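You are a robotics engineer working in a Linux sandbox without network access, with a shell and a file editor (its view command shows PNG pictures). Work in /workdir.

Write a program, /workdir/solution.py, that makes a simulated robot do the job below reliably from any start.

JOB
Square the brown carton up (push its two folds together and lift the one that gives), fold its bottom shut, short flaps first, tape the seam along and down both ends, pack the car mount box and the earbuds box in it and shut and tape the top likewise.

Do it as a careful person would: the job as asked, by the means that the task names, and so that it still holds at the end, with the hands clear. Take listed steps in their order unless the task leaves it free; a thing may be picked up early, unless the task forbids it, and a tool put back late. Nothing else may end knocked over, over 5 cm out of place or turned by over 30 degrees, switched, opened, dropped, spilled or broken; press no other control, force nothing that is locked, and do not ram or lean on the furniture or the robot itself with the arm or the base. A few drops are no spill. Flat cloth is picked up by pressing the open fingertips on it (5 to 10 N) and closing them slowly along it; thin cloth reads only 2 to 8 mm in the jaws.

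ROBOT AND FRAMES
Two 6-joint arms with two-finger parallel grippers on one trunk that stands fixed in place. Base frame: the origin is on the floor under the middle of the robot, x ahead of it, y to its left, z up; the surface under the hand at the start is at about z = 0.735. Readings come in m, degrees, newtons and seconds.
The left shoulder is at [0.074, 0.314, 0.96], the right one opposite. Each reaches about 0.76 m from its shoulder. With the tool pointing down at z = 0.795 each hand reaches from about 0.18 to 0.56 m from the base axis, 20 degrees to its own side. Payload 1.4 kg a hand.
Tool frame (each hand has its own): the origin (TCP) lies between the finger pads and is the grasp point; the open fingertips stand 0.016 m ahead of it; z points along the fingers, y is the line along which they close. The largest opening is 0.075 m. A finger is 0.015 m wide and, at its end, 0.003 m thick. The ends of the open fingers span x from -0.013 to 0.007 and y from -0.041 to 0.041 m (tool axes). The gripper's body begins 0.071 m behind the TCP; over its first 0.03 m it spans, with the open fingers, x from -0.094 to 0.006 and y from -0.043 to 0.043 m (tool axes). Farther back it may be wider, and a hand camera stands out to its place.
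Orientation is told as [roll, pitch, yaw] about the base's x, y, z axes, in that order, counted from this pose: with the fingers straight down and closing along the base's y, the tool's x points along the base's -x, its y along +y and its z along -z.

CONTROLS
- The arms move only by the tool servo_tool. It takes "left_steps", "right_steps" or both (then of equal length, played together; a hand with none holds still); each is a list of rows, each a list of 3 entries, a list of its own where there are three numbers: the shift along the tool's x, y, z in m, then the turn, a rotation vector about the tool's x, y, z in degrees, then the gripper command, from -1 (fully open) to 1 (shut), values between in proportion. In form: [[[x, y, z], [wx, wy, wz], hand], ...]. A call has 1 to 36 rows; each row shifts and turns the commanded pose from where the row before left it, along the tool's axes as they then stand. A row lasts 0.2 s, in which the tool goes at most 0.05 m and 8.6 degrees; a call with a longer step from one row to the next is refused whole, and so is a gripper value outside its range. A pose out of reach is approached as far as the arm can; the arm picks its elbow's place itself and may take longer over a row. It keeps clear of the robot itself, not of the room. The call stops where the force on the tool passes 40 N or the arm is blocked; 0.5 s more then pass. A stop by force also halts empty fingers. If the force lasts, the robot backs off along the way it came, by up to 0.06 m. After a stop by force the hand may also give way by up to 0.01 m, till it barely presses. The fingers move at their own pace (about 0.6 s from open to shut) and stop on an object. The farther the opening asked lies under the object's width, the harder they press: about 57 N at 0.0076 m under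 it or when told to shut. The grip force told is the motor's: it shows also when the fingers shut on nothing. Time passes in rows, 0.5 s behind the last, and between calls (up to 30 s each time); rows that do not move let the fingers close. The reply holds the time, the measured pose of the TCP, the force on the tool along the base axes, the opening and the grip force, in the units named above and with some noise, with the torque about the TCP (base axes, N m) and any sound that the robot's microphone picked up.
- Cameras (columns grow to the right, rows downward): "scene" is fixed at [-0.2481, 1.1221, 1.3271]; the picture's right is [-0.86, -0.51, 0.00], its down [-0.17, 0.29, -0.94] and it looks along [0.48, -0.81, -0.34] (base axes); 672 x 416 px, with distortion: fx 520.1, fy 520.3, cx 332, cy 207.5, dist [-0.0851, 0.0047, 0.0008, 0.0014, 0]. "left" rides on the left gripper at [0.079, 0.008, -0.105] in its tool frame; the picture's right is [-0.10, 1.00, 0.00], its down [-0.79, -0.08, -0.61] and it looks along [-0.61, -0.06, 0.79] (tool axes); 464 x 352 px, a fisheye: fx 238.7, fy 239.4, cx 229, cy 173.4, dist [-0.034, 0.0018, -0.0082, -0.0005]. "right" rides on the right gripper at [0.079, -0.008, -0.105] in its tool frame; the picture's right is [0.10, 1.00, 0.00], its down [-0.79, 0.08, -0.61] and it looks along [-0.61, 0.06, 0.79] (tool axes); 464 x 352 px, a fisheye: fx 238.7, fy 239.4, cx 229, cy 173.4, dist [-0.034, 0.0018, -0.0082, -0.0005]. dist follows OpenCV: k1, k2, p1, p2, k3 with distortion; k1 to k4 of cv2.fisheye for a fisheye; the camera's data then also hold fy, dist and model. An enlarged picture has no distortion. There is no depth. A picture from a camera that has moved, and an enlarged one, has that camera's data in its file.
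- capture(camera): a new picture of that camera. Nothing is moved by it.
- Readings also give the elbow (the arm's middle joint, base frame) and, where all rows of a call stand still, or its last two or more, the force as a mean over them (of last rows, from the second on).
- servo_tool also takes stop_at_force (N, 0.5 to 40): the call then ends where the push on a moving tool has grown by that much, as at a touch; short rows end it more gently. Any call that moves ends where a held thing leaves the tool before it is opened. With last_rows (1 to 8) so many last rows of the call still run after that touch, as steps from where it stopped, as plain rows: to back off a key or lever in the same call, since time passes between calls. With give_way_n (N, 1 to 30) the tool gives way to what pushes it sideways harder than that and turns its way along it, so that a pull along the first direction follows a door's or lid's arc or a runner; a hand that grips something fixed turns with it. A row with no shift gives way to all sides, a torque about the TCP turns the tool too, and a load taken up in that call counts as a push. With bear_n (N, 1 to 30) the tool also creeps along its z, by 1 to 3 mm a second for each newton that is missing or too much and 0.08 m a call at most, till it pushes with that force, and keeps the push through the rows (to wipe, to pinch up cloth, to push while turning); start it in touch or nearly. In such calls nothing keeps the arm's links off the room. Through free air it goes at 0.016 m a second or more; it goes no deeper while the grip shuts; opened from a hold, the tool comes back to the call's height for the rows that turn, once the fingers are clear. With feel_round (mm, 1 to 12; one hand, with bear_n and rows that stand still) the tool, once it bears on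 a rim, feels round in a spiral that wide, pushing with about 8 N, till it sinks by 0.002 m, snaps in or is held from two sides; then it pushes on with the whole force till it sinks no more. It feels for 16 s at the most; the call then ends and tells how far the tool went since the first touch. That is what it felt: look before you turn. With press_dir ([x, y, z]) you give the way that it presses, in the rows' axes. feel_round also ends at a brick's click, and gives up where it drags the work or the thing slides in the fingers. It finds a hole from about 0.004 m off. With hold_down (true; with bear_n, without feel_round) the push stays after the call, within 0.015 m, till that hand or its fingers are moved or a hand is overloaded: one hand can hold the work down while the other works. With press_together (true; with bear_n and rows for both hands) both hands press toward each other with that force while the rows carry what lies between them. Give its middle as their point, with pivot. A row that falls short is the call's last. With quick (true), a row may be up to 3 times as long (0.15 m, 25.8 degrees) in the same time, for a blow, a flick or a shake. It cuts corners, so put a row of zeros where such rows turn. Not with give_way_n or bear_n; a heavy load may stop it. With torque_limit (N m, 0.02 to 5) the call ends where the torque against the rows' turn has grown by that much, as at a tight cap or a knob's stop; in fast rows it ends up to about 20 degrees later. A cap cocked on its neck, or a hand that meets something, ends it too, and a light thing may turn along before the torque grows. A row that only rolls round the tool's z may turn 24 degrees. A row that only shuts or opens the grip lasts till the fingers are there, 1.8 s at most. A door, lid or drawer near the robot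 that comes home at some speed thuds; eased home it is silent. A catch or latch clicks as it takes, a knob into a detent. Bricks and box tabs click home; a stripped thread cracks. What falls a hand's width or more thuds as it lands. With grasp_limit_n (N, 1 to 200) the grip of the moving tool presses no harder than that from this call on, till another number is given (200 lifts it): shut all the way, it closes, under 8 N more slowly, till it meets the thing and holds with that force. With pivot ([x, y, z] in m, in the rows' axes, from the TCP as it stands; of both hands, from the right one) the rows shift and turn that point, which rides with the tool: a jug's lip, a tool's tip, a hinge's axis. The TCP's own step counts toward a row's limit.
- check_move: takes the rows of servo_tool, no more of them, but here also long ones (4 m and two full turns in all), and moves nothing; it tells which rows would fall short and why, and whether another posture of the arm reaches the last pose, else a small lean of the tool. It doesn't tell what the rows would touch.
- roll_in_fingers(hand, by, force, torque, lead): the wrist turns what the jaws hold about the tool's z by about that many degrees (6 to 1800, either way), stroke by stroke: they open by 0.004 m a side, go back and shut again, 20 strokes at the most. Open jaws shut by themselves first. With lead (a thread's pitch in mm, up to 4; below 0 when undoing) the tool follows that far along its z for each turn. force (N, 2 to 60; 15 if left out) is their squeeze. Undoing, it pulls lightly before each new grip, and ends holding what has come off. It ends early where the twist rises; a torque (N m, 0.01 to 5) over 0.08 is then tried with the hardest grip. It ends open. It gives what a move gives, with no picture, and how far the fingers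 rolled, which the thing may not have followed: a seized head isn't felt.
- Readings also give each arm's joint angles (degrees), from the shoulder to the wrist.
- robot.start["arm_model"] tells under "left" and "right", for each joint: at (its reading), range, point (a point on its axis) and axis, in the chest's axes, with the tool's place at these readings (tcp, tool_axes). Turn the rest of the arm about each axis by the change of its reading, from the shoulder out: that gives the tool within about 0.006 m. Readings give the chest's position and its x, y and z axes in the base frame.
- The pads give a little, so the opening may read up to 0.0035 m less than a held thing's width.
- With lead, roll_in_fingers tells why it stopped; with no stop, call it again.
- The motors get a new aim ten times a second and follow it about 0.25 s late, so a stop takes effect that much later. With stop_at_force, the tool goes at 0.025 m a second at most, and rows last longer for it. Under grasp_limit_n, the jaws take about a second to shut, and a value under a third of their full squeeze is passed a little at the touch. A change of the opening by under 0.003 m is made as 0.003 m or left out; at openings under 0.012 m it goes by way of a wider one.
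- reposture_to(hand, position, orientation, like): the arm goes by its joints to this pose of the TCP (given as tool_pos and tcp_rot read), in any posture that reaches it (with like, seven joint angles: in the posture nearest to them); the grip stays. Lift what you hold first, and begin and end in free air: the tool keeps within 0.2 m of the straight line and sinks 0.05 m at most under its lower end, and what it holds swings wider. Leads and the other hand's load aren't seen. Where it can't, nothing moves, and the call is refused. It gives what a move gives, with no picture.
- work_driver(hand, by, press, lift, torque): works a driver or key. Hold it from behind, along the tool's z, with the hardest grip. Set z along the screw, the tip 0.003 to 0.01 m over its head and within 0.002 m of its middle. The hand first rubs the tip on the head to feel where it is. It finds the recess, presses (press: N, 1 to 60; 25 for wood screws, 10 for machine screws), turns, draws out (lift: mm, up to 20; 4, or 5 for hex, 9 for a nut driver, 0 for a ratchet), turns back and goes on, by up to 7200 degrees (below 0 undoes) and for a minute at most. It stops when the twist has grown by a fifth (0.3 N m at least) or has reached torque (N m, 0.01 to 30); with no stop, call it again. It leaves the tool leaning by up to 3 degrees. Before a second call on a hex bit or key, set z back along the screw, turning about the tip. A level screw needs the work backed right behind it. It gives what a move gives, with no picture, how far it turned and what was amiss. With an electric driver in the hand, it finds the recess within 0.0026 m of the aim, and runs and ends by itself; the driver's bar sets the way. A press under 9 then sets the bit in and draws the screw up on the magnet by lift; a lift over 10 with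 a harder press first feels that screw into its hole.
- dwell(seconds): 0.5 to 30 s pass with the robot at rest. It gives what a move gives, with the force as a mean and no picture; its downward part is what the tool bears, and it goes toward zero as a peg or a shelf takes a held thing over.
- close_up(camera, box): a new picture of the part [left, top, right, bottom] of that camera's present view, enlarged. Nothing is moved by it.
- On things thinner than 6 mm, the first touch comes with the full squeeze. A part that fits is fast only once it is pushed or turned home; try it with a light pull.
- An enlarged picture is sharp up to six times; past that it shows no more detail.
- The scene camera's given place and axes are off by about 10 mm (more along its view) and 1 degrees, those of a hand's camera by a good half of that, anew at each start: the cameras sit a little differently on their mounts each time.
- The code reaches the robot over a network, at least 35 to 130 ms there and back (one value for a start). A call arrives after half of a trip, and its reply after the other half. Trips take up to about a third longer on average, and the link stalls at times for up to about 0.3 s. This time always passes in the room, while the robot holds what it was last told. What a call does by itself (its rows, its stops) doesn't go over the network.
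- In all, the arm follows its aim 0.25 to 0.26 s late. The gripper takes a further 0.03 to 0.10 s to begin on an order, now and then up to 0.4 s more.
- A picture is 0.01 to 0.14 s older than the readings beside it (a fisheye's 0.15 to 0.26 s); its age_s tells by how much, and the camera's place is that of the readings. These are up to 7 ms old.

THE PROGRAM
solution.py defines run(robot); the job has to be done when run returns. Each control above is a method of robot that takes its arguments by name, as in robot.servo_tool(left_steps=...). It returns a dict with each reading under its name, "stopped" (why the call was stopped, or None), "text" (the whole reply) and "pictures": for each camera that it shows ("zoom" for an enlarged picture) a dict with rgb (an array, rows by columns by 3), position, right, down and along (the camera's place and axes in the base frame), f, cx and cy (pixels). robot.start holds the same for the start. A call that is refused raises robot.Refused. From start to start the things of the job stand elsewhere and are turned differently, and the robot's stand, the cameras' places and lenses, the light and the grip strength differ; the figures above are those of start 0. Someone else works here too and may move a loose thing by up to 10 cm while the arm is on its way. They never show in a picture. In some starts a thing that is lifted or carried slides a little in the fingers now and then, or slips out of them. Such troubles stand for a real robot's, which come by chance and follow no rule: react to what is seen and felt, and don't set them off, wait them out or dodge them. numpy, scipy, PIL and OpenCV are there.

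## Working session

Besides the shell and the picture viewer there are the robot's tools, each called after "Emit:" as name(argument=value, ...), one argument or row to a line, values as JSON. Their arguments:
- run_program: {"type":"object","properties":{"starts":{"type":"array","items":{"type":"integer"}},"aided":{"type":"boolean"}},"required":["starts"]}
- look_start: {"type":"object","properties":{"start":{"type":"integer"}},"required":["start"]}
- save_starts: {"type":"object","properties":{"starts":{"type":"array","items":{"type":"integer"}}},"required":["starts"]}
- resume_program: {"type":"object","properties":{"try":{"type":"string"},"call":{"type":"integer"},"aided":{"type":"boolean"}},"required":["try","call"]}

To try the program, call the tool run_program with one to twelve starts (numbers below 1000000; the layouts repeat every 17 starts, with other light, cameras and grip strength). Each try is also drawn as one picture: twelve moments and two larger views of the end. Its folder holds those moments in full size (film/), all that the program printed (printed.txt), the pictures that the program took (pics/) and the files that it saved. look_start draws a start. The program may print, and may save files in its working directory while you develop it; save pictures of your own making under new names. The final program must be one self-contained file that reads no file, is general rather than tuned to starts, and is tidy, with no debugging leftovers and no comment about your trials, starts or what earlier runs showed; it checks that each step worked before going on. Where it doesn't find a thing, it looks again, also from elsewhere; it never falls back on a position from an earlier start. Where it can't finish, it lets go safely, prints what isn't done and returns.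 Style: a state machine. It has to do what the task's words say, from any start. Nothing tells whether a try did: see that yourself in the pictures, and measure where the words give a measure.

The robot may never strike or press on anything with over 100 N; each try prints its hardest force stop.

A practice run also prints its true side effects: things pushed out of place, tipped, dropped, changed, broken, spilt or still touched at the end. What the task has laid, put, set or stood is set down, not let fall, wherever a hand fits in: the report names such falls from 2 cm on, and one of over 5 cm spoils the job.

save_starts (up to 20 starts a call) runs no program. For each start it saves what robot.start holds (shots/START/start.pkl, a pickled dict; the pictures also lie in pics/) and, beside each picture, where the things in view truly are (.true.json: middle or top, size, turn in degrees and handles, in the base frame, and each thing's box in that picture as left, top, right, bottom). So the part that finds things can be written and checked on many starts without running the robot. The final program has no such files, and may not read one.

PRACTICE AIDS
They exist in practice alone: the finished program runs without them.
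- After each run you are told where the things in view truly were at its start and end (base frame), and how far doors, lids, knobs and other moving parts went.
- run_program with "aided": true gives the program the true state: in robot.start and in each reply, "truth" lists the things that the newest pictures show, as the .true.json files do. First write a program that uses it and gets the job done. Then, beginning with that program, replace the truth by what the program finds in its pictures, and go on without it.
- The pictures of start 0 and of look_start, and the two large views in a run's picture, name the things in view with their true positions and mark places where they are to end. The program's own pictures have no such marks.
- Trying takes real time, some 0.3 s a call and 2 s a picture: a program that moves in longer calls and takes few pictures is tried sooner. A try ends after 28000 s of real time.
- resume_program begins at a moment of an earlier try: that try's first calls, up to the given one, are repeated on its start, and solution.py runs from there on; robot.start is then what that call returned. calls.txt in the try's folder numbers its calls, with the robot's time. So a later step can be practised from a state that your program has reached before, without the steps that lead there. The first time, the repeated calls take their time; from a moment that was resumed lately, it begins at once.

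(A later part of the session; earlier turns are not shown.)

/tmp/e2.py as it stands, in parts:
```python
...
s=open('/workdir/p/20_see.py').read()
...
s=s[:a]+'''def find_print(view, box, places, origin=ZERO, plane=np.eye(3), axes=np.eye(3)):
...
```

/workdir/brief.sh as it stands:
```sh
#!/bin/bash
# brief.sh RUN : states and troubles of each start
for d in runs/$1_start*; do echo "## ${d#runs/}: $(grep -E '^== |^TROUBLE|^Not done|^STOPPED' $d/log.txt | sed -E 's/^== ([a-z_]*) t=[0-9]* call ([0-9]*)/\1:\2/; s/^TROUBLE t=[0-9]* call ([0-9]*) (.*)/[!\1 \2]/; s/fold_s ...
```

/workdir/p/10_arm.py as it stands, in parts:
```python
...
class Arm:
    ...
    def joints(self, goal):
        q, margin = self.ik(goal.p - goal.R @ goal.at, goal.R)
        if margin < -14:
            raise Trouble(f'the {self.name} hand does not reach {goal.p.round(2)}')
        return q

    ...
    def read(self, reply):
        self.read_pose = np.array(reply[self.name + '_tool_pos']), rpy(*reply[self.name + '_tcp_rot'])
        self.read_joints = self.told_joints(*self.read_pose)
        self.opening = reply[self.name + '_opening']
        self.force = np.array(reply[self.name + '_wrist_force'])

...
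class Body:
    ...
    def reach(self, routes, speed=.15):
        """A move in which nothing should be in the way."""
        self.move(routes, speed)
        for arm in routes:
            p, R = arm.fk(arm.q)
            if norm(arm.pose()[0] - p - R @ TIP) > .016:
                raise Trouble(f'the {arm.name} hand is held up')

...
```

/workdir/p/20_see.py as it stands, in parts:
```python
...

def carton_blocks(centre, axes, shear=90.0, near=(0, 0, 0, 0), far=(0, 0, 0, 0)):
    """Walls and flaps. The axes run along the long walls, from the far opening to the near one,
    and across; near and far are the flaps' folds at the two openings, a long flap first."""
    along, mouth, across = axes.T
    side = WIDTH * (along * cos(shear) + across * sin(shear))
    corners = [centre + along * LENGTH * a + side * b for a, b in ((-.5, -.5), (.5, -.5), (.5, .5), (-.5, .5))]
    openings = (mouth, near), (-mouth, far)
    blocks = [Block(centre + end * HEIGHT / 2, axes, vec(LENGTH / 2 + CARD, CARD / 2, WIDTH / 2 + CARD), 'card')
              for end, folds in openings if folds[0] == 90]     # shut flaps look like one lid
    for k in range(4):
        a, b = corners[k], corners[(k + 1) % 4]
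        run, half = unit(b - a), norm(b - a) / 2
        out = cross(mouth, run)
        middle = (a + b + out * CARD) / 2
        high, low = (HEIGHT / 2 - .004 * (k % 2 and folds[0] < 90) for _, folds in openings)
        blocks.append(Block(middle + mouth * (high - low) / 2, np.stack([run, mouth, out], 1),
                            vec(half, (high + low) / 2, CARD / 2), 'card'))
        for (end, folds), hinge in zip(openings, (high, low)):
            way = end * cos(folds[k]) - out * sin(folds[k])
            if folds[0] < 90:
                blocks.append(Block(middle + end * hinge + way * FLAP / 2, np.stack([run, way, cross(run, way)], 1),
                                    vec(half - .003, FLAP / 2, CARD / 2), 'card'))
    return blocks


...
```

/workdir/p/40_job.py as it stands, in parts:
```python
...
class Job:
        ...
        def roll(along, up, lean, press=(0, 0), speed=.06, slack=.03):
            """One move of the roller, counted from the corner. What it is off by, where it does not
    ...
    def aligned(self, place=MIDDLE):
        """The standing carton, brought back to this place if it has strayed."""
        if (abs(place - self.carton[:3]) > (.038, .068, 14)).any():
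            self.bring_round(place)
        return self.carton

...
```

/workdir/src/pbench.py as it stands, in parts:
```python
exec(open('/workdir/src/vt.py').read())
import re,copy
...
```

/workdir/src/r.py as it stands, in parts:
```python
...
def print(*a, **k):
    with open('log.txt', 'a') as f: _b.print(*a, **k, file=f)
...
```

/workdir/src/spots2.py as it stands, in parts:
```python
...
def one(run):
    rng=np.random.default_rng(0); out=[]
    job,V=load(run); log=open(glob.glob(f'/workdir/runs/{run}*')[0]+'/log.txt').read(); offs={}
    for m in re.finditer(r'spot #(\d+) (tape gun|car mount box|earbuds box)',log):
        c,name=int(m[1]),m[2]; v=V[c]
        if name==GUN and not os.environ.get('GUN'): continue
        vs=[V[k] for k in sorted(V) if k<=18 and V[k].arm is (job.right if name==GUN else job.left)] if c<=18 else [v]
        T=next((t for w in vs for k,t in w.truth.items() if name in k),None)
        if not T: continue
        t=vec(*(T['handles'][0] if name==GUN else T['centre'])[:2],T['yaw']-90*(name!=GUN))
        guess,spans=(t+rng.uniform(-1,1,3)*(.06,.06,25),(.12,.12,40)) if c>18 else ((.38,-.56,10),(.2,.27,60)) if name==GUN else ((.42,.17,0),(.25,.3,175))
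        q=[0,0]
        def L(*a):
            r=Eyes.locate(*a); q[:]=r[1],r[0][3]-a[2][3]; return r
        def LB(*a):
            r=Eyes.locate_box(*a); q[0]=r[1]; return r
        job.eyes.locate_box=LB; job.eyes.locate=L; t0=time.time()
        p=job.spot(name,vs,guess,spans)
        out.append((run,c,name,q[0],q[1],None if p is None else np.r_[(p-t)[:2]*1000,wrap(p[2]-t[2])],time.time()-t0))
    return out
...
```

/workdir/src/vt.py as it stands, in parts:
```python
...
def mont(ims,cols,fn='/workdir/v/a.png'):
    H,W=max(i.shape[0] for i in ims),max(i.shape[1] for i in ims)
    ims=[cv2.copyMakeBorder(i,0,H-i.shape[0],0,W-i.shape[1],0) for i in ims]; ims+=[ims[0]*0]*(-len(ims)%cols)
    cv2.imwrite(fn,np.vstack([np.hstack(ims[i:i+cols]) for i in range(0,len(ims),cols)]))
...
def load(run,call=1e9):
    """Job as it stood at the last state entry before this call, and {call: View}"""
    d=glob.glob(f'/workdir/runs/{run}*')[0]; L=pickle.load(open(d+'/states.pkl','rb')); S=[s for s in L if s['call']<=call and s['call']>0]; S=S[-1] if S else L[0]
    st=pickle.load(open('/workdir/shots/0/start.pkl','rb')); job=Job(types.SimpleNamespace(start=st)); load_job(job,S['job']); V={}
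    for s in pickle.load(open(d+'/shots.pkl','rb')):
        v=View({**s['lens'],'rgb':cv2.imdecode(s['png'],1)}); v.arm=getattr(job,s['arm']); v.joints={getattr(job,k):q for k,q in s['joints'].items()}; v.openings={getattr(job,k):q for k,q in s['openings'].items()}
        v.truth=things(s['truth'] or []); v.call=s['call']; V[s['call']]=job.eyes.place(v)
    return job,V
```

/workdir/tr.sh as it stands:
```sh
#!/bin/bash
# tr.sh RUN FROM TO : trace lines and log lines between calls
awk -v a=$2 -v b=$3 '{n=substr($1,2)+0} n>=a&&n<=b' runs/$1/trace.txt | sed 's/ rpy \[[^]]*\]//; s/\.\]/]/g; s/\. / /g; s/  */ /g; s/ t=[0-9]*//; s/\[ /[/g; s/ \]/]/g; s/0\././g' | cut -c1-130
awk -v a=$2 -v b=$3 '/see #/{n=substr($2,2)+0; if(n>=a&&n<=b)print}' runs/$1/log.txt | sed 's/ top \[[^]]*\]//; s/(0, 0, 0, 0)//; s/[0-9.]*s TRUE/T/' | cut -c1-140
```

```bash
cd /workdir
./brief.sh 090 | cut -c1-520; grep -h "print #" runs/090_start*/log.txt | cut -c1-60 | awk '{printf "%s; ", $0} END{print ""}' | sed 's/  */ /g; s/print //g' | cut -c1-3500
```

```text
## 090_start1:   pf:50 square:61 ease:75 tip_up:86 fs:98 fl:107 turn_gun:128 tape:145 [!187 a pose was out of reach] tape:195 [!207 the right hand is held up] tape:215 [!227 the right hand is held up] tape:235 [!247 the right hand is held up] return_gun:252 [!260 the right hand is held up] GAVE UP end:265 
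## 090_start10:   pf:50 square:82 ease:96 tip_up:107 fs:119 fl:128 turn_gun:146 tape:163 spin:212 tape:247 turn_over:298 tip_up:306 pack:318 [!330 the car mount box has slid in the fingers]  pack:346 [!358 the car mount box has slid in the fingers]  pack:398 [!410 the car mount box has slid in the fingers]  pack:426 [!438 the car mount box has slid in the fingers] return_gun:451 GAVE UP end:468 
## 090_start11:   pf:50 square:73 ease:87 tip_up:98 fs:110 [!119 the short flaps do not go down] fs:127 fl:136 turn_gun:155 tape:172 spin:227 tape:263 turn_over:312 tip_up:320 pack:332 [!344 the car mount box has slid in the fingers]  pack:360 [!372 the car mount box has slid in the fingers]  pack:388 [!400 the car mount box has slid in the fingers]  pack:432 [!444 the car mount box has slid in the fingers] return_gun:457 GAVE UP end:474 
## 090_start12:   pf:50 square:79 ease:94 tip_up:105 fs:117 fl:126 turn_gun:145 tape:162 spin:211 tape:253 STOPPED 449.8 stopped in row 4 (right hand): the held thing left the t [!267 stopped in row 4 (right hand): the held thing left the tool; the tape:275 [!302 the roller has left its way] tape:317 [!342 the roller has left its way] tape:357 [!359 the left hand is held up] return_gun:364 STOPPED 611.0 stopped in row 2 (right hand): the force on the tool pas [!379 stopped in row 2 (right hand): the force on the to
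## 090_start14:   STOPPED 41.4 stopped in row 4 (left hand): the held thing left the too [!27 stopped in row 4 (left hand): the held thing left the tool; the c  pf:76 square:99 ease:113 tip_up:124 fs:136 fl:145 [!163 the long flaps do not go down] fl:171 [!188 the long flaps do not go down] fs:196 fl:205 [!219 the long flaps do not go down] fs:227 fl:239 [!250 the long flaps do not go down] GAVE UP end:255 
## 090_start15:   pf:50 square:61 ease:78 tip_up:89 fs:101 fl:110 turn_gun:129 tape:146 spin:198 tape:233 turn_over:285 tip_up:293 pack:305 [!317 the car mount box has slid in the fingers]  pack:333 [!348 the car mount box has slid in the fingers]  pack:364 [!379 the car mount box has slid in the fingers]  pack:395 [!410 the car mount box has slid in the fingers] return_gun:423 GAVE UP end:440 
## 090_start16:   pf:50 square:69 ease:83 tip_up:94 fs:106 fl:115 turn_gun:134 tape:151 spin:200 tape:221 turn_over:282 tip_up:290 pack:302 [!314 the car mount box has slid in the fingers]  pack:330 [!345 the car mount box has slid in the fingers]  pack:380 [!392 the car mount box has slid in the fingers]  pack:408 [!435 a pose was out of reach] return_gun:438 GAVE UP end:455 
## 090_start2:   pf:50 square:53 ease:68 tip_up:79 fs:91 fl:100 turn_gun:119 tape:136 spin:185 tape:206 turn_over:255 tip_up:263 pack:275 [!287 the car mount box has slid in the fingers]  pack:303 [!315 the car mount box has slid in the fingers]  pack:331 [!343 the car mount box has slid in the fingers]  pack:359 [!374 the car mount box has slid in the fingers] return_gun:387 GAVE UP end:404 
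## 090_start3:   [!45 the left hand does not reach [0.46 0.22 0.76]]  STOPPED 92.0 stopped in row 7 (left hand): the force on the tool passe [!72 stopped in row 7 (left hand): the force on the tool passed its li  pf:87 square:120 ease:134 tip_up:145 fs:157 [!166 the short flaps do not go down] fs:179 [!195 the carton is not seen as it should stand] GAVE UP end:234 
## 090_start6:   [!45 the left hand does not reach [0.46 0.22 0.76]]  pf:74 square:93 ease:109 tip_up:120 fs:132 fl:141 turn_gun:160 tape:177 spin:226 tape:261 turn_over:310 tip_up:318 pack:330 [!342 the car mount box has slid in the fingers]  pack:358 [!370 the car mount box has slid in the fingers]  pack:386 [!398 the car mount box has slid in the fingers]  pack:414 [!426 the car mount box has slid in the fingers] return_gun:439 GAVE UP end:456 
## 090_start8:   pf:50 square:63 ease:78 tip_up:89 fs:101 fl:110 [!125 the long flaps do not go down] fs:133 [!148 the short flaps do not go down] fs:162 fl:174 [!191 the long flaps do not go down] fl:199 [!210 the long flaps do not go down] fl:224 [!235 the long flaps do not go down] GAVE UP end:240 
## 090_start9:   pf:34 [!104 the flat carton does not slide into place] pf:112 square:125 ease:140 tip_up:151 fs:163 fl:172 turn_gun:193 tape:210 spin:259 tape:280 turn_over:337 tip_up:345 pack:357 [!369 the car mount box has slid in the fingers]  pack:385 [!400 the car mount box has slid in the fingers]  pack:416 [!431 the car mount box has slid in the fingers]  pack:447 [!459 the car mount box has slid in the fingers] return_gun:472 GAVE UP end:489 
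 #29 held [-0.003 -0.007 -1. ] 0.83; #45 held [ 0.003 -0.017 3. ] 0.85; #29 held [-0.006 0.002 -7. ] 0.85; #45 held [ -0.029 -0.02 -27. ] 0.50; #330 held [-0.014 -0.01 -5. ] 0.62; #337 held [0. 0. 0.] 0.60; #358 held [-0.01 -0.029 13. ] 0.62; #393 held [-0.005 0.002 -7. ] 0.83; #410 held [-0.018 -0.009 -9. ] 0.60; #417 held [0.002 0.002 0. ] 0.57; #438 held [-0.017 -0.01 -8. ] 0.62; #445 held [ 0.002 -0.001 2. ] 0.60; #29 held [-0.001 -0.002 -1. ] 0.76; #45 held [ 0.014 -0.001 -18. ] 0.56; #344 held [-0.011 -0.005 -4. ] 0.63; #351 held [-0.009 -0.004 -5. ] 0.59; #372 held [-0.01 -0.003 -6. ] 0.64; #379 held [ 0.004 -0.004 5. ] 0.64; #400 held [-0.006 -0.006 -1. ] 0.67; #407 held [-0.001 -0. 0. ] 0.66; #427 held [ 0.002 -0. 2. ] 0.79; #444 held [-0.013 -0.001 -8. ] 0.64; #451 held [ 0.007 -0.004 7. ] 0.63; #29 held [0.006 0.005 2. ] 0.74; #45 held [-0. 0.001 0. ] 0.76; #45 held [ 0. -0.002 0. ] 0.88; #71 held [ 0.036 0.024 -18. ] 0.48; #29 held [-0.002 -0.002 0. ] 0.89; #45 held [ 0.042 0.026 -12. ] 0.55; #317 held [ -0.026 -0.01 -13. ] 0.65; #324 held [-0.002 -0. -2. ] 0.63; #348 held [ -0.023 -0.008 -12. ] 0.70; #355 held [-0.001 -0.004 2. ] 0.65; #379 held [ -0.025 -0.009 -13. ] 0.68; #386 held [ 0.002 -0.001 2. ] 0.64; #410 held [ -0.023 -0.008 -12. ] 0.67; #417 held [-0.002 -0.003 0. ] 0.63; #29 held [-0.005 -0. -7. ] 0.69; #45 held [-0.017 -0.017 -6. ] 0.75; #314 held [-0.02 -0.009 -9. ] 0.70; #321 held [-0.011 -0.001 -8. ] 0.68; #345 held [-0.023 -0.013 -8. ] 0.74; #352 held [-0.001 -0.002 -1. ] 0.68; #375 held [ -0.01 0.002 -12. ] 0.75; #392 held [-0.007 -0.007 0. ] 0.73; #399 held [ 0.002 -0. 1. ] 0.77; #420 held [-0.004 -0.002 -1. ] 0.72; #424 held [-0.002 -0.002 0. ] 0.70; #29 held [ 0. -0.007 -1. ] 0.83; #45 held [0.007 0.004 3. ] 0.69; #287 held [ -0.02 -0.007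 -12. ] 0.72; #294 held [-0.004 -0.002 -1. ] 0.69; #315 held [ -0.021 -0.01 -11. ] 0.70; #322 held [0. 0.001 0. ] 0.66; #343 held [ -0.026 -0.009 -14. ] 0.70; #350 held [-0.004 -0.001 -4. ] 0.68; #374 held [-0.02 -0.012 -8. ] 0.72; #381 held [-0. -0. 0.] 0.67; #29 held [-0.005 -0.001 -2. ] 0.79; #45 held [ 0.016 0.023 -54. ] 0.48; #71 held [ 0.024 0.012 48. ] 0.52; #29 held [ 0.002 -0.002 0. ] 0.89; #45 held [ 0.018 0.027 -56. ] 0.48; #52 held [-0.029 -0.039 53. ] 0.65; #69 held [ 0.04 0.028 -20. ] 0.45; #342 held [ -0.023 -0.002 -17. ] 0.59; #349 held [ 0.013 -0.007 16. ] 0.57; #370 held [ -0.017 -0.008 -10. ] 0.70; #377 held [ 0.004 -0. 4. ] 0.67; #398 held [-0.017 -0.008 -9. ] 0.64; #405 held [-0.001 -0.002 0. ] 0.63; #426 held [ -0.023 -0.005 -15. ] 0.61; #433 held [ 0.002 -0.002 3. ] 0.55; #29 held [-0.004 -0.007 0. ] 0.83; #45 held [ 0.038 -0.019 53. ] 0.42; #29 held [ -0.026 -0.031 -22. ] 0.53; #369 held [-0.015 -0.006 -9. ] 0.64; #376 held [ -0.015 -0.001 -14. ] 0.66; #400 held [ -0.022 -0.006 -15. ] 0.65; #407 held [-0.006 0.001 -6. ] 0.66; #431 held [-0.017 -0.012 -7. ] 0.62; #438 held [ 0.018 0.008 10. ] 0.63; #459 held [ -0.028 -0.01 -18. ] 0.62; #466 held [ 0.016 0.002 12. ] 0.65; 
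```

```bash
cd /workdir && cat > src/heldv.py <<'E'
exec(open('/workdir/src/vt.py').read())
ims=[]
for a in sys.argv[1:]:
    run,c=a.split(':'); job,V=load(run); v=V[int(c)]
    im=np.ascontiguousarray(v.lens['rgb'][...,::-1]).copy(); h=v.hidden>0; im[h]=im[h]*.75+np.uint8([60,0,0])
    cv2.putText(im,a[4:],(5,20),0,.6,(255,255,255),2); ims.append(im[:330])
mont(ims,3)
E
python3 src/heldv.py 090_start2:287 090_start2:29 090_start3:45 090_start6:45 090_start9:29 090_start10:330 090_start10:45 090_start1:45 090_start16:314
```

```text
(no output)
```

View /workdir/v/a.png

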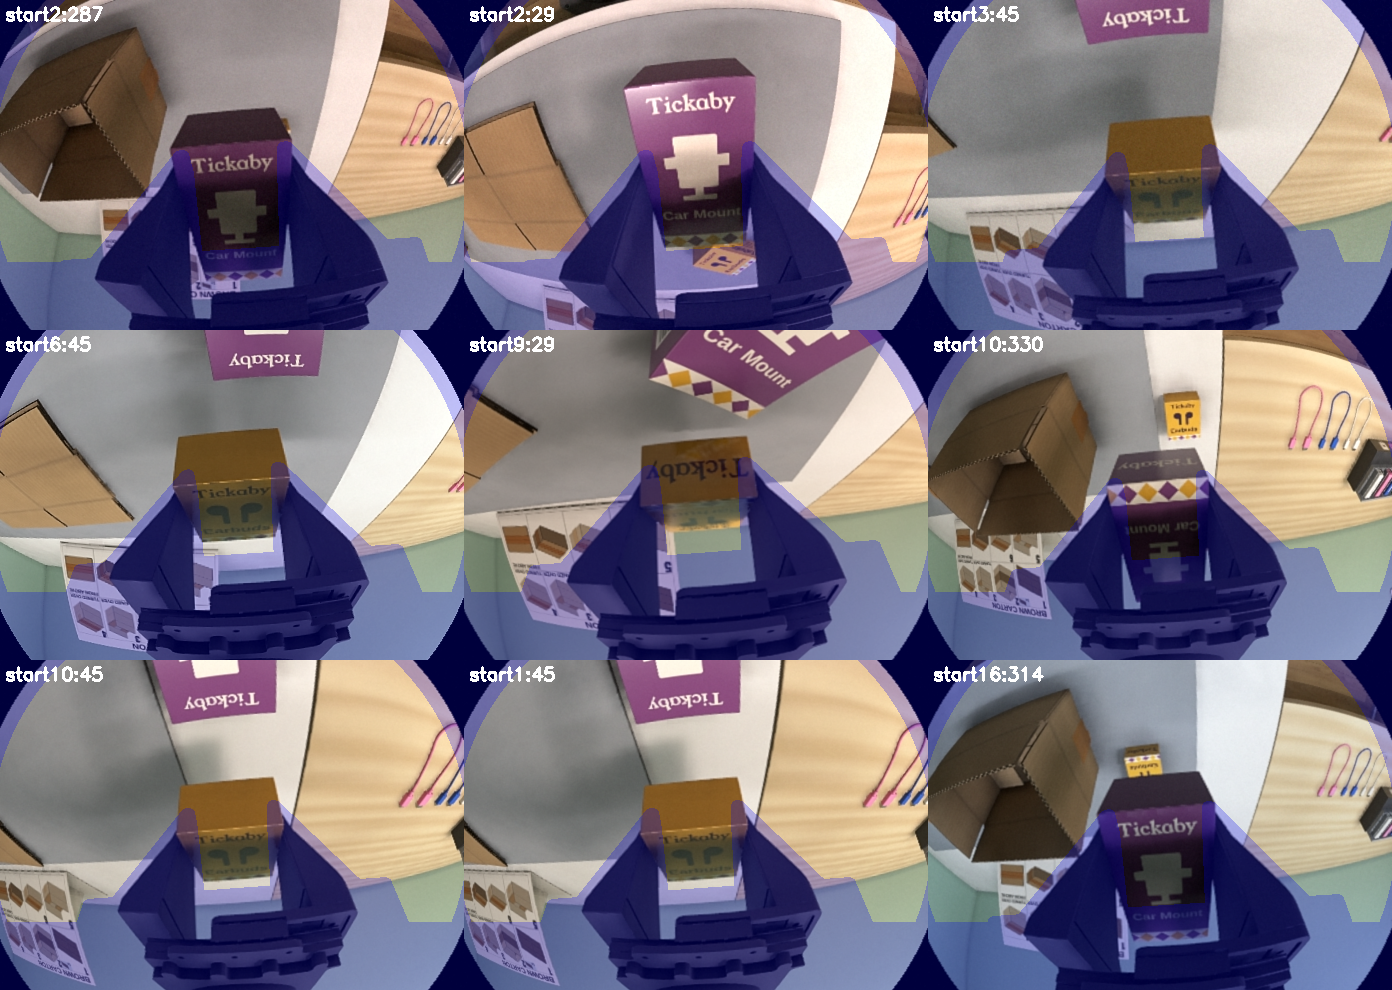

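```bash
cd /workdir && sed -i "s|d=glob.glob(f'/workdir/runs/{run}\*')\[0\]; L=|d=sorted(glob.glob(f'/workdir/runs/{run}*'))[0]; L=|" src/vt.py && sed -i "s|open(glob.glob(f'/workdir/runs/{run}\*')\[0\]|open(sorted(glob.glob(f'/workdir/runs/{run}*'))[0]|" src/spots2.py && cat > /tmp/d.py <<'E'
exec(open('/workdir/src/vt.py').read())
def detail(v,m,s):
    L=v.features[...,2]; m=np.float32(m); B=lambda a:cv2.GaussianBlur(a,(0,0),s)
    d=(cv2.GaussianBlur(L*m,(0,0),1)/(cv2.GaussianBlur(m,(0,0),1)+1e-6)-B(L*m)/(B(m)+1e-6))*m
    return d/np.sqrt(B(d*d)+.02**2)
def corr(a,b): return (a*b).sum()/np.sqrt((a*a).sum()*(b*b).sum())
for run,pairs in (('090_start2',((287,294),(315,322),(287,315),(287,343),(29,287))),('090_start10',((330,337),(410,417),(438,445),(330,358),(330,410))),('090_start16',((314,321),(345,352),(420,424),(392,399),(314,392))),('090_start9',((369,376),(400,407),(431,438),(459,466))),('090_start6',((342,349),(370,377),(45,52),(45,69)))):
    job,V=load(run)
    for a,b in pairs:
        m=np.zeros((352,464),bool); m[125:262,185:275]=1; m&=V[a].hidden==0
        print(run,a,b,' | '.join(' '.join('%5.2f'%corr(detail(V[a],m,s),np.roll(detail(V[b],m,s),k,0)) for k in (0,3,6,10,-10)) for s in (4,8)))
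E
python3 /tmp/d.py
```

```text
090_start2 287 294  0.82  0.35 -0.05 -0.00 -0.04 |  0.88  0.60  0.23  0.08 -0.03
090_start2 315 322  0.81  0.35 -0.04 -0.02 -0.04 |  0.89  0.60  0.24  0.08 -0.02
090_start2 287 315  0.67  0.04 -0.07  0.04 -0.08 |  0.82  0.32  0.10  0.03  0.08
090_start2 287 343  0.85  0.48 -0.05 -0.06  0.01 |  0.93  0.68  0.23  0.04  0.06
090_start2 29 287 -0.03  0.08  0.06 -0.09  0.07 | -0.00  0.06  0.04 -0.06  0.10
090_start10 330 337  0.90  0.28 -0.22 -0.06 -0.13 |  0.86  0.46 -0.01 -0.09 -0.17
090_start10 410 417  0.90  0.26 -0.26 -0.12 -0.14 |  0.88  0.45 -0.04 -0.12 -0.19
090_start10 438 445  0.90  0.27 -0.25 -0.17 -0.17 |  0.87  0.43 -0.07 -0.13 -0.17
090_start10 330 358  0.96  0.24 -0.23 -0.08 -0.10 |  0.98  0.48 -0.02 -0.11 -0.11
090_start10 330 410  0.55  0.85  0.06 -0.24  0.04 |  0.73  0.88  0.30 -0.14 -0.03
090_start16 314 321  0.86  0.41 -0.02 -0.06 -0.04 |  0.93  0.65  0.26  0.06 -0.04
090_start16 345 352  0.86  0.38 -0.05 -0.03 -0.03 |  0.91  0.60  0.21  0.05 -0.02
090_start16 420 424  0.93  0.39 -0.06 -0.07 -0.05 |  0.96  0.61  0.22  0.04  0.01
090_start16 392 399  0.86  0.39 -0.05 -0.05 -0.03 |  0.90  0.60  0.21  0.04 -0.01
090_start16 314 392  0.33  0.82  0.49 -0.04  0.02 |  0.53  0.88  0.71  0.19 -0.03
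090_start9 369 376  0.83  0.40  0.03  0.02  0.02 |  0.90  0.60  0.26  0.09  0.04
090_start9 400 407  0.82  0.42  0.05  0.00  0.01 |  0.90  0.62  0.28  0.07  0.03
090_start9 431 438  0.90  0.44  0.05 -0.00  0.01 |  0.92  0.65  0.30  0.08  0.03
090_start9 459 466  0.82  0.44  0.08 -0.01  0.02 |  0.87  0.62  0.28  0.05  0.06
090_start6 342 349  0.93  0.22 -0.26 -0.12 -0.17 |  0.93  0.41 -0.08 -0.12 -0.18
090_start6 370 377  0.92  0.30 -0.18 -0.12 -0.05 |  0.94  0.46 -0.04 -0.15 -0.08
090_start6 45 52  0.37  0.26  0.11 -0.14  0.01 |  0.21  0.24  0.13 -0.10 -0.10
090_start6 45 69  0.88  0.47 -0.07 -0.18 -0.21 |  0.92  0.66  0.19 -0.17 -0.23
```

```bash
cd /workdir && ./tr.sh 090_start1 176 207 | cut -c1-110; grep -A3 "== tape" runs/090_start1/log.txt | head -8 | cut -c1-160; grep "!! reach\|TEXT\|HEARD" runs/090_start1/log.txt | cut -c1-200 | tail -12
```

```text
#176 roll:1479 r n=4 p [.426 .023 .931] err [2 -4 -1] rot [-0 -0 -0] F [-2 -4 -0] o .022 L29/7
#177 roll:1479 r n=3 p [.422 .051 .931] err [2 -5 -1] rot [-0 -0 -0] F [-2 -4 0] o .022 L30/7
#178 roll:1479 r n=2 p [.42 .071 .931] err [2 -5 -1] rot [-0 -0 -0] F [-2 -3 -0] o .022 L30/7
#179 roll:1479 r n=3 p [.411 .081 .924] err [-6 3 -8] rot [0 1 1] F [4 4 -1] o .022 L42/7
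#180 run_strip:1508 r n=10 p [.449 -.147 .999] err [-0 0 -1] rot [0 0 -0] F [-4 3 -7] o .022 L31/5
#181 run_strip:1509 r n=5 p [.437 -.267 .929] err [-3 3 -1] rot [1 1 0] F [-4 4 -6] o .022 L24/4
#182 lay_gun_down:1512 r n=17 p [.392 -.442 .869] err [2 -2 -1] rot [-0 -0 0] F [1 -1 -4] o .022 L19/4
#183 put:1104 r n=2 p [.374 -.465 .831] err [1 -1 -2] rot [-0 0 0] F [-0 2 -2] o .022 L13/4
#184 let_go:1096 r n=3 p [.392 -.44 .788] err [2 0 -2] rot [-0 0 0] F [-0 -0 -2] o .022 L14/4
#185 let_go:1097 r n=3 p [.397 -.437 .775] err [7 3 5] rot [2 -2 0] F [-1 0 0] o .022 L5/1
#186 let_go:1100 r n=1 p [.396 -.438 .772] err [6 2 2] rot [1 -2 -0] F [0 -1 3] o .022 L20/4
#187 let_go:1101 r n=4 p [.397 -.438 .774] err [7 2 4] rot [2 -2 -0] F [-0 -0 -0] o .075 L0/0
#188 clear_hands:1650 l n=1 p [.322 .398 .951] err [-1 0 -0] rot [-0 0 0] F [2 1 -0] o .045 L5/0
#189 clear_hands:1652 l n=1 p [.323 .398 .971] err [-1 1 1] rot [0 -0 0] F [-0 -1 -3] o .045 L5/0
#190 clear_hands:1650 r n=1 p [.413 -.408 .744] err [-5 -1 -14] rot [-0 -1 -0] F [2 -2 6] o .075 L7/2
#191 clear_hands:1652 r n=7 p [.408 -.403 .862] err [-11 4 -16] rot [0 0 0] F [0 1 -3] o .075 L28/1
#192 clear_hands:1659 l n=18 p [.341 .305 .967] err [-0 1 0] rot [0 -0 1] F [2 -0 1] o .075 L1/0
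#192 clear_hands:1659 r n=18 p [.312 -.302 .957] err [-12 1 -17] rot [-0 -0 0] F [2 -1 -1] o .075 L26/1
#193 look:940 l n=9 p [.324 .158 1.133] err [0 2 0] rot [0 -0 -0] F [-4 4 -5] o .075 L5/0
#193 look:940 r n=9 p [.312 -.224 1.114] err [-11 2 -19] rot [-0 -0 0] F [-0 -1 -1] o .075 L20/0
#196 tape:1441 l n=4 p [.424 .036 1.014] err [-0 1 0] rot [0 -0 0] F [1 -1 2] o .070 L2/0
#197 tape:1442 l n=10 p [.418 .024 .912] err [-9 13 -10] rot [4 2 1] F [2 -0 19] o .044 L80/14
#198 look:940 r n=1 p [.313 -.228 1.114] err [-10 2 -19] rot [-0 0 0] F [-1 0 -0] o .075 L21/0
#200 rest:1131 r n=9 p [.312 -.302 .957] err [-12 1 -17] rot [-0 -0 0] F [5 1 2] o .075 L22/1
#201 approach:1043 r n=17 p [.371 -.45 .851] err [-12 1 -19] rot [-0 0 0] F [0 -2 1] o .075 L17/1
#203 approach:1043 r n=2 p [.385 -.434 .815] err [-12 1 -19] rot [-0 0 0] F [-0 -1 2] o .075 L17/1
#205 approach:1043 r n=1 p [.393 -.419 .785] err [-13 3 -19] rot [0 1 0] F [-1 -0 3] o .075 L18/1
#207 pick:1054 r n=4 p [.401 -.41 .757] err [-14 -1 -13] rot [0 0 -0] F [-5 -2 9] o .075 L14/1
  see #195 q=0.76 (0.434 -0.039 yaw -82 sh 89 UP (90, 97, 90, 97)) T [ 0.447 -0.034  0.867] yaw -82 wall 89 {'
  see #199 q=0.73 (0.441 -0.040 yaw -82 sh 89 UP (90, 97, 90, 97)) T [ 0.452 -0.033  0.867] yaw -82 wall 89 {'
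== tape t=269 call 145
  see #149 q=0.82 (0.434 -0.035 yaw -82 sh 89 UP (90, 97, 90, 97)) 0.5s TRUE [ 0.447 -0.03   0.867] yaw -82 top [-0. -0. -1.] wall 89 {'kb': 91, 'kt': 9, 'fb': 
  spot #152 tape gun [ 0.391 -0.44  55.213] ([0.402, -0.439, 0.77], 54.0)
  spot #154 tape gun [ 0.392 -0.438 55.813] ([0.402, -0.439, 0.77], 54.0)
--
== tape t=349 call 195
  see #199 q=0.73 (0.441 -0.040 yaw -82 sh 89 UP (90, 97, 90, 97)) 0.5s TRUE [ 0.452 -0.033  0.867] yaw -82 top [-0.01 -0.   -1.  ] wall 89 {'kb': 91, 'kt': 11,
  spot #202 tape gun [ 0.397 -0.435 54.575] ([0.409, -0.434, 0.77], 54.0)
HEARD 300.1 rip
HEARD 309.3 snap, rip
HEARD 310.6 rip
HEARD 317.6 rip
HEARD 319.0 rip
HEARD 320.3 rip
HEARD 321.5 rip
HEARD 322.7 snap
TEXT 337.8 ["right hand out of reach, approached as far as the arm can: row 1 (row 1: the arm can't take that pose from this posture; short by 0.0 m and 5.0 degrees)"]
```

```bash
cd /workdir && grep -E "^#18[3-7] " runs/090_start1/trace.txt | cut -c1-150; grep -h "TEXT" runs/0[789]*/log.txt | cut -c1-230 | sed 's/^TEXT [0-9.]* //' | sort | uniq -c | sort -rn | head -20; cat > /tmp/d.py <<'E'
exec(open('/workdir/src/vt.py').read())
L=pickle.load(open('/workdir/runs/090_start1/states.pkl','rb')); job,V=load('090_start1',146); a=job.right
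print(a.offset,a.shift)
q=V[156].joints[a] if 156 in V else None; print({k:V[k].joints[a].round(1) for k in V if 150<k<160})
E
python3 /tmp/d.py; grep -n "joints allow" -r runs/090_start1/printed.txt | head -3; python3 -c "
import pickle; s=pickle.load(open('/workdir/shots/0/start.pkl','rb')); print([j['range'] for j in s['arm_model']['right']['joints']] if 'joints' in s['arm_model']['right'] else s['arm_model']['right'])"
```

```text
#183 t=332 put:1104 r n=2 p [ 0.374 -0.465  0.831] rpy [   0.   25. -125.] err [ 1. -1. -2.] rot [-0.  0.  0.] F [-0.  2. -2.] o 0.022 L13/4
#184 t=334 let_go:1096 r n=3 p [ 0.392 -0.44   0.788] rpy [   0.   25. -125.] err [ 2.  0. -2.] rot [-0.  0.  0.] F [-0. -0. -2.] o 0.022 L14/4
#185 t=335 let_go:1097 r n=3 p [ 0.397 -0.437  0.775] rpy [   1.   28. -125.] err [7. 3. 5.] rot [ 2. -2.  0.] F [-1.  0.  0.] o 0.022 L5/1
#186 t=336 let_go:1100 r n=1 p [ 0.396 -0.438  0.772] rpy [   1.   27. -125.] err [6. 2. 2.] rot [ 1. -2. -0.] F [ 0. -1.  3.] o 0.022 L20/4
#187 t=338 let_go:1101 r n=4 p [ 0.397 -0.438  0.774] rpy [   1.   28. -125.] err [7. 2. 4.] rot [ 2. -2. -0.] F [-0. -0. -0.] o 0.075 L0/0
      3 ['left hand out of reach, approached as far as the arm can: row 1 (row 1: the arm would meet the other arm; short by 0.005 m and 1.0 degrees)']
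      1 ['right hand out of reach, approached as far as the arm can: row 16 (row 16: the arm would meet the other arm; short by 0.006 m and 1.0 degrees)']
      1 ['left hand out of reach, approached as far as the arm can: row 7 (row 7: the arm would meet the other arm; short by 0.031 m and 3.0 degrees)']
      1 ['left hand out of reach, approached as far as the arm can: row 6 (row 6: the arm would meet the other arm; short by 0.02 m and 5.0 degrees)']
      1 ["right hand out of reach, approached as far as the arm can: row 1 (row 1: the arm can't take that pose from this posture; short by 0.0 m and 5.0 degrees)"]
      1 ["left hand out of reach, approached as far as the arm can: row 4 (row 4: the arm would meet the robot's body; short by 0.025 m and 0.0 degrees)"]
      1 ["left hand out of reach, approached as far as the arm can: row 4 (row 4: the arm would meet the robot's body; short by 0.024 m and 0.0 degrees)"]
      1 ["left hand out of reach, approached as far as the arm can: row 4 (row 4: the arm would meet the robot's body; short by 0.021 m and 0.0 degrees)"]
[ 0.453  0.12   0.083  1.512  2.77  -1.359] [-0.008 -0.003 -0.   ]
{152: array([-42.4,  26.7, 105.4,  49.5,  62.7,  83.3]), 154: array([-39.5,  30.4, 109. ,  40.8,  62.7,  86.7]), 156: array([-37.1,  34.2, 111. ,  34.1,  62.7,  88.7])}
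{'at': [-23.27, 6.22, 0.0, 104.28, 69.62, 91.23, -22.77], 'range': [[-148.0, 173.0], [-88.0, 118.0], [0.0, 0.0], [2.0, 175.0], [-88.0, 88.0], [2.0, 178.0], [-118.0, 118.0]], 'point': [[0.06, -0.3, -0.0409], [0.0784, -0.3079, 0.0], [0.0784, -0.3079, 0.0], [0.1047, -0.3192, 0.2624], [0.3348, -0.4181, 0.2328], [0.3709, -0.4337, 0.1588], [0.3342, -0.4188, 0.1235]], 'axis': [[0.0, 0.0, 1.0], [0.395, 0.9187, 0.0], [0.0, 0.0, 0.0], [0.395, 0.9187, 0.0], [0.395, 0.9187, 0.0], [-0.9187, 0.395, 0.0022], [-0.0105, -0.0188, -0.9998]], 'slides': [False, False, False, False, False, False, False], 'tcp': [0.2889, -0.4208, -0.007], 'tool_axes': [[-0.9999, 0.0088, 0.0103], [0.0086, 0.9998, -0.0189], [-0.0105, -0.0188, -0.9998]]}
```

```bash
cd /workdir && for k in 1 2 3 6 8 9 10 11 12 14 15 16; do echo "## $k"; awk '/== square/{f=1} /== turn_gun/{f=0} f' runs/090_start$k/log.txt | grep "see #\|TROUBLE" | head -7 | sed -E "s/\(0, 0, 0, 0\)//; s/ top \[[^]]*\]//; s/[0-9.]*s TRUE/T/; s/([[ (-])0\./\1./g; s/  */ /g; s/'//g; s/, / /g; s/: /=/g; s/see //" | cut -c1-135; done
```

```text
## 1
 #78 q=0.84 (.445 -.051 yaw -88 sh 85 ly ) T [ .458 -.046 .82 ] yaw -87 wall 86 {lt=1}
 #86 q=0.82 (.445 -.042 yaw -88 sh 91 ly ) T [ .458 -.037 .82 ] yaw -88 wall 92 {lt=1}
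 #98 q=0.70 (.412 -.036 yaw -86 sh 95 UP ) T [ .426 -.031 .867] yaw -86 wall 84 {kb=1 ft=2 lt=1}
 #107 q=0.87 (.430 -.034 yaw -81 sh 91 UP (0 97 0 97)) T [ .442 -.029 .867] yaw -81 wall 89 {kb=-2 kt=6 fb=-1 lb=100 lt=1 rb=95 rt=-1}
 #128 q=0.85 (.433 -.037 yaw -82 sh 92 UP (53 97 53 97)) T [ .446 -.03 .867] yaw -82 wall 88 {kb=53 kt=8 fb=53 ft=-1 lb=100 lt=1 rb=95 
## 2
 #71 q=0.77 (.428 .006 yaw -91 sh 78 ly ) T [.437 . .818] yaw -91 wall 79 {lt=1}
 #79 q=0.81 (.429 .024 yaw -91 sh 91 ly ) T [.437 .018 .82 ] yaw -92 wall 92 {lt=1}
 #91 q=0.79 (.411 .017 yaw -90 sh 96 UP ) T [.419 .011 .867] yaw -89 wall 82 {ft=1 lt=1}
 #100 q=0.87 (.418 .014 yaw -90 sh 92 UP (0 97 0 97)) T [.426 .01 .867] yaw -89 wall 88 {kb=-2 kt=2 fb=-2 ft=1 lb=101 lt=1 rb=101}
 #119 q=0.80 (.422 .010 yaw -93 sh 93 UP (53 97 53 97)) T [.43 .007 .867] yaw -93 wall 88 {kb=53 kt=2 fb=53 ft=2 lb=101 lt=1 rb=101}
## 3
 #137 q=0.88 (.421 -.060 yaw -88 sh 80 ly ) T [ .424 -.061 .818] yaw -88 wall 80 {lt=1}
 #145 q=0.86 (.420 -.045 yaw -88 sh 92 ly ) T [ .423 -.044 .82 ] yaw -88 wall 92 {lt=1}
 #157 q=0.89 (.415 -.040 yaw -86 sh 97 UP ) T [ .418 -.04 .867] yaw -86 wall 82 {kb=1 ft=2 lt=1}
 #166 q=0.64 (.462 -.149 yaw -48 sh 106 UP ) T [ .467 -.148 .867] yaw -48 wall 71 {kb=-1 fb=-16 ft=-9 lb=16 lt=1 rb=-1 rt=-1}
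TROUBLE t=272 call 166 the short flaps do not go down
 #179 q=0.55 (.458 -.152 yaw -52 sh 104 UP ) T [ .467 -.148 .867] yaw -48 wall 71 {kb=-1 fb=-16 ft=-9 lb=16 lt=1 rb=-1 rt=-1}
 #186 q=0.00 (.454 -.139 yaw -90 sh 104 UP ) T [ .518 -.111 .847] yaw -20 wall 68 {kb=-1 fb=-2 ft=-9 lb=12 lt=1 rt=1}
## 6
 #112 q=0.79 (.456 -.053 yaw -92 sh 79 ly ) T [ .454 -.048 .818] yaw -91 wall 78 {lt=1}
 #120 q=0.77 (.455 -.032 yaw -92 sh 90 ly ) T [ .455 -.028 .82 ] yaw -91 wall 92 {lt=1}
 #132 q=0.84 (.424 -.031 yaw -85 sh 100 UP ) T [ .425 -.027 .867] yaw -86 wall 82 {kb=1 ft=2 lt=1}
 #141 q=0.90 (.435 -.031 yaw -86 sh 91 UP (0 97 0 97)) T [ .432 -.029 .867] yaw -86 wall 89 {kb=-1 kt=1 fb=-2 ft=2 lb=102 lt=1 rb=101}
 #160 q=0.82 (.436 -.034 yaw -87 sh 93 UP (53 97 53 97)) T [ .434 -.031 .867] yaw -87 wall 89 {kb=54 kt=2 fb=53 ft=2 lb=102 lt=1 rb=101
## 8
 #81 q=0.75 (.444 -.039 yaw -90 sh 87 ly ) T [ .446 -.034 .82 ] yaw -89 wall 89 {fb=1 lt=1}
 #89 q=0.79 (.443 -.036 yaw -90 sh 92 ly ) T [ .446 -.03 .82 ] yaw -89 wall 92 {fb=1 lt=1}
 #101 q=0.81 (.409 -.035 yaw -88 sh 95 UP ) T [ .413 -.028 .867] yaw -86 wall 83 {kb=1 fb=1 ft=1 lt=1}
 #110 q=0.88 (.416 -.035 yaw -87 sh 93 UP (0 97 0 97)) T [ .418 -.031 .867] yaw -87 wall 88 {kb=-1 kt=2 fb=-1 ft=2 lb=102 lt=1 rb=100}
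 #122 q=0.54 (.414 -.037 yaw -90 sh 93 UP (10 97 10 97)) T [ .418 -.032 .867] yaw -89 wall 88 {kb=37 fb=-1 ft=2 lb=101 lt=1 rb=100}
 #125 q=0.60 (.416 -.040 yaw -91 sh 94 UP (53 97 10 97)) T [ .418 -.032 .867] yaw -89 wall 88 {kb=37 fb=-1 ft=2 lb=101 lt=1 rb=100}
TROUBLE t=234 call 125 the long flaps do not go down
## 9
 #143 q=0.86 (.417 -.012 yaw -85 sh 80 ly ) T [ .419 -.017 .818] yaw -85 wall 81 {fb=1 lt=1}
 #151 q=0.88 (.417 .002 yaw -85 sh 92 ly ) T [ .418 -. .82 ] yaw -85 wall 92 {fb=1 lt=1}
 #163 q=0.86 (.422 .015 yaw -86 sh 98 UP ) T [.425 .011 .867] yaw -86 wall 83 {kb=2 fb=1 ft=2 lt=1}
 #172 q=0.87 (.429 .012 yaw -87 sh 92 UP (0 97 0 97)) T [.43 .009 .867] yaw -87 wall 88 {kb=-1 kt=2 fb=-2 ft=2 lb=101 lt=1 rb=101}
 #193 q=0.90 (.433 .010 yaw -91 sh 90 UP (53 97 53 97)) T [.433 .007 .867] yaw -91 wall 90 {kb=54 kt=2 fb=53 ft=2 lb=101 lt=1 rb=101}
## 10
 #99 q=0.78 (.419 -.061 yaw -91 sh 82 ly ) T [ .425 -.062 .819] yaw -92 wall 83 {lt=1}
 #107 q=0.76 (.419 -.049 yaw -91 sh 92 ly ) T [ .426 -.049 .82 ] yaw -92 wall 92 {lt=1}
 #119 q=0.86 (.420 -.040 yaw -86 sh 93 UP ) T [ .426 -.04 .867] yaw -86 wall 85 {kb=2 ft=2 lt=1}
 #128 q=0.73 (.426 -.038 yaw -87 sh 93 UP (0 97 0 97)) T [ .431 -.04 .867] yaw -87 wall 87 {kb=-1 kt=2 fb=-1 lb=102 lt=1 rb=100}
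 #146 q=0.83 (.424 -.039 yaw -87 sh 92 UP (53 97 53 97)) T [ .43 -.041 .867] yaw -87 wall 87 {kb=53 kt=1 fb=53 ft=2 lb=102 lt=1 rb=100}
## 11
 #90 q=0.79 (.441 -.051 yaw -92 sh 79 ly ) T [ .448 -.049 .818] yaw -91 wall 80 {fb=1 lt=1}
 #98 q=0.80 (.441 -.036 yaw -92 sh 91 ly ) T [ .449 -.032 .82 ] yaw -91 wall 92 {fb=1 lt=1}
 #110 q=0.83 (.419 -.033 yaw -86 sh 98 UP ) T [ .428 -.031 .867] yaw -86 wall 81 {kb=1 fb=1 ft=2 lt=1}
 #119 q=0.66 (.432 -.038 yaw -84 sh 93 UP (0 60 0 60)) T [ .437 -.036 .867] yaw -84 wall 88 {kb=-1 kt=6 ft=1 lb=100 lt=1 rb=68}
TROUBLE t=215 call 119 the short flaps do not go down
 #127 q=0.57 (.431 -.039 yaw -84 sh 94 UP (0 60 0 60)) T [ .437 -.036 .867] yaw -84 wall 88 {kb=-1 kt=6 ft=1 lb=100 lt=1 rb=68}
 #136 q=0.75 (.433 -.036 yaw -84 sh 93 UP (0 97 0 97)) T [ .439 -.036 .867] yaw -84 wall 88 {kb=-1 kt=6 lb=103 lt=1 rb=101}
## 12
 #97 q=0.81 (.421 -.066 yaw -93 sh 82 ly ) T [ .428 -.067 .819] yaw -94 wall 83 {}
 #105 q=0.83 (.420 -.056 yaw -93 sh 92 ly ) T [ .429 -.053 .82 ] yaw -94 wall 92 {}
 #117 q=0.88 (.426 -.048 yaw -85 sh 93 UP ) T [ .434 -.048 .867] yaw -86 wall 87 {kb=2 ft=2}
 #126 q=0.82 (.430 -.047 yaw -86 sh 92 UP (0 97 0 97)) T [ .433 -.046 .867] yaw -86 wall 87 {kb=-1 fb=-1 lb=103 rb=101}
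 #145 q=0.61 (.429 -.046 yaw -87 sh 94 UP (53 97 53 97)) T [ .437 -.05 .867] yaw -87 wall 87 {kb=53 kt=2 fb=53 ft=2 lb=103 rb=101}
## 14
 #116 q=0.79 (.415 -.071 yaw -90 sh 79 ly ) T [ .41 -.069 .818] yaw -90 wall 80 {lt=1}
 #124 q=0.86 (.416 -.058 yaw -90 sh 93 ly ) T [ .409 -.053 .82 ] yaw -89 wall 92 {lt=1}
 #136 q=0.80 (.409 -.040 yaw -86 sh 93 UP ) T [ .403 -.036 .867] yaw -86 wall 85 {ft=1 lt=1}
 #145 q=0.82 (.414 -.039 yaw -88 sh 92 UP (0 97 0 97)) T [ .405 -.036 .867] yaw -87 wall 87 {kb=-1 kt=1 fb=-2 lb=102 lt=1 rb=100}
 #157 q=0.51 (.414 -.039 yaw -87 sh 94 UP (53 97 10 97)) T [ .404 -.037 .867] yaw -87 wall 87 {kb=42 fb=-1 ft=2 lb=102 lt=1 rb=100}
 #160 q=0.52 (.413 -.040 yaw -88 sh 90 UP (53 97 10 97)) T [ .404 -.037 .867] yaw -87 wall 87 {kb=42 fb=-1 ft=2 lb=102 lt=1 rb=100}
 #163 q=0.71 (.415 -.039 yaw -86 sh 94 UP (53 97 10 97)) T [ .404 -.037 .867] yaw -87 wall 87 {kb=42 fb=-1 ft=2 lb=102 lt=1 rb=100}
## 15
 #81 q=0.80 (.436 -.071 yaw -90 sh 77 ly ) T [ .43 -.079 .818] yaw -91 wall 77 {lt=1}
 #89 q=0.86 (.436 -.052 yaw -90 sh 92 ly ) T [ .431 -.059 .82 ] yaw -91 wall 92 {lt=1}
 #101 q=0.88 (.429 -.043 yaw -85 sh 93 UP ) T [ .425 -.052 .867] yaw -86 wall 87 {kb=2 ft=2 lt=1}
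 #110 q=0.83 (.433 -.041 yaw -85 sh 92 UP (0 97 0 97)) T [ .427 -.05 .867] yaw -86 wall 88 {kb=-1 kt=1 fb=-2 lb=102 lt=1 rb=100}
 #129 q=0.72 (.433 -.042 yaw -86 sh 92 UP (53 97 53 97)) T [ .428 -.051 .867] yaw -87 wall 88 {kb=53 kt=2 fb=53 ft=1 lb=102 lt=1 rb=100
## 16
 #86 q=0.82 (.451 -.056 yaw -92 sh 83 ly ) T [ .445 -.054 .819] yaw -91 wall 84 {lt=1}
 #94 q=0.80 (.450 -.048 yaw -91 sh 93 ly ) T [ .446 -.043 .82 ] yaw -91 wall 92 {lt=1}
 #106 q=0.85 (.422 -.035 yaw -86 sh 93 UP ) T [ .418 -.032 .867] yaw -85 wall 85 {kb=2 ft=2 lt=1}
 #115 q=0.82 (.428 -.035 yaw -87 sh 92 UP (0 97 0 97)) T [ .423 -.032 .867] yaw -86 wall 88 {kb=-1 kt=2 fb=-2 lb=102 lt=1 rb=101}
 #134 q=0.77 (.426 -.038 yaw -87 sh 92 UP (53 97 53 97)) T [ .423 -.034 .867] yaw -87 wall 88 {kb=53 kt=2 fb=53 ft=2 lb=102 lt=1 rb=101
```

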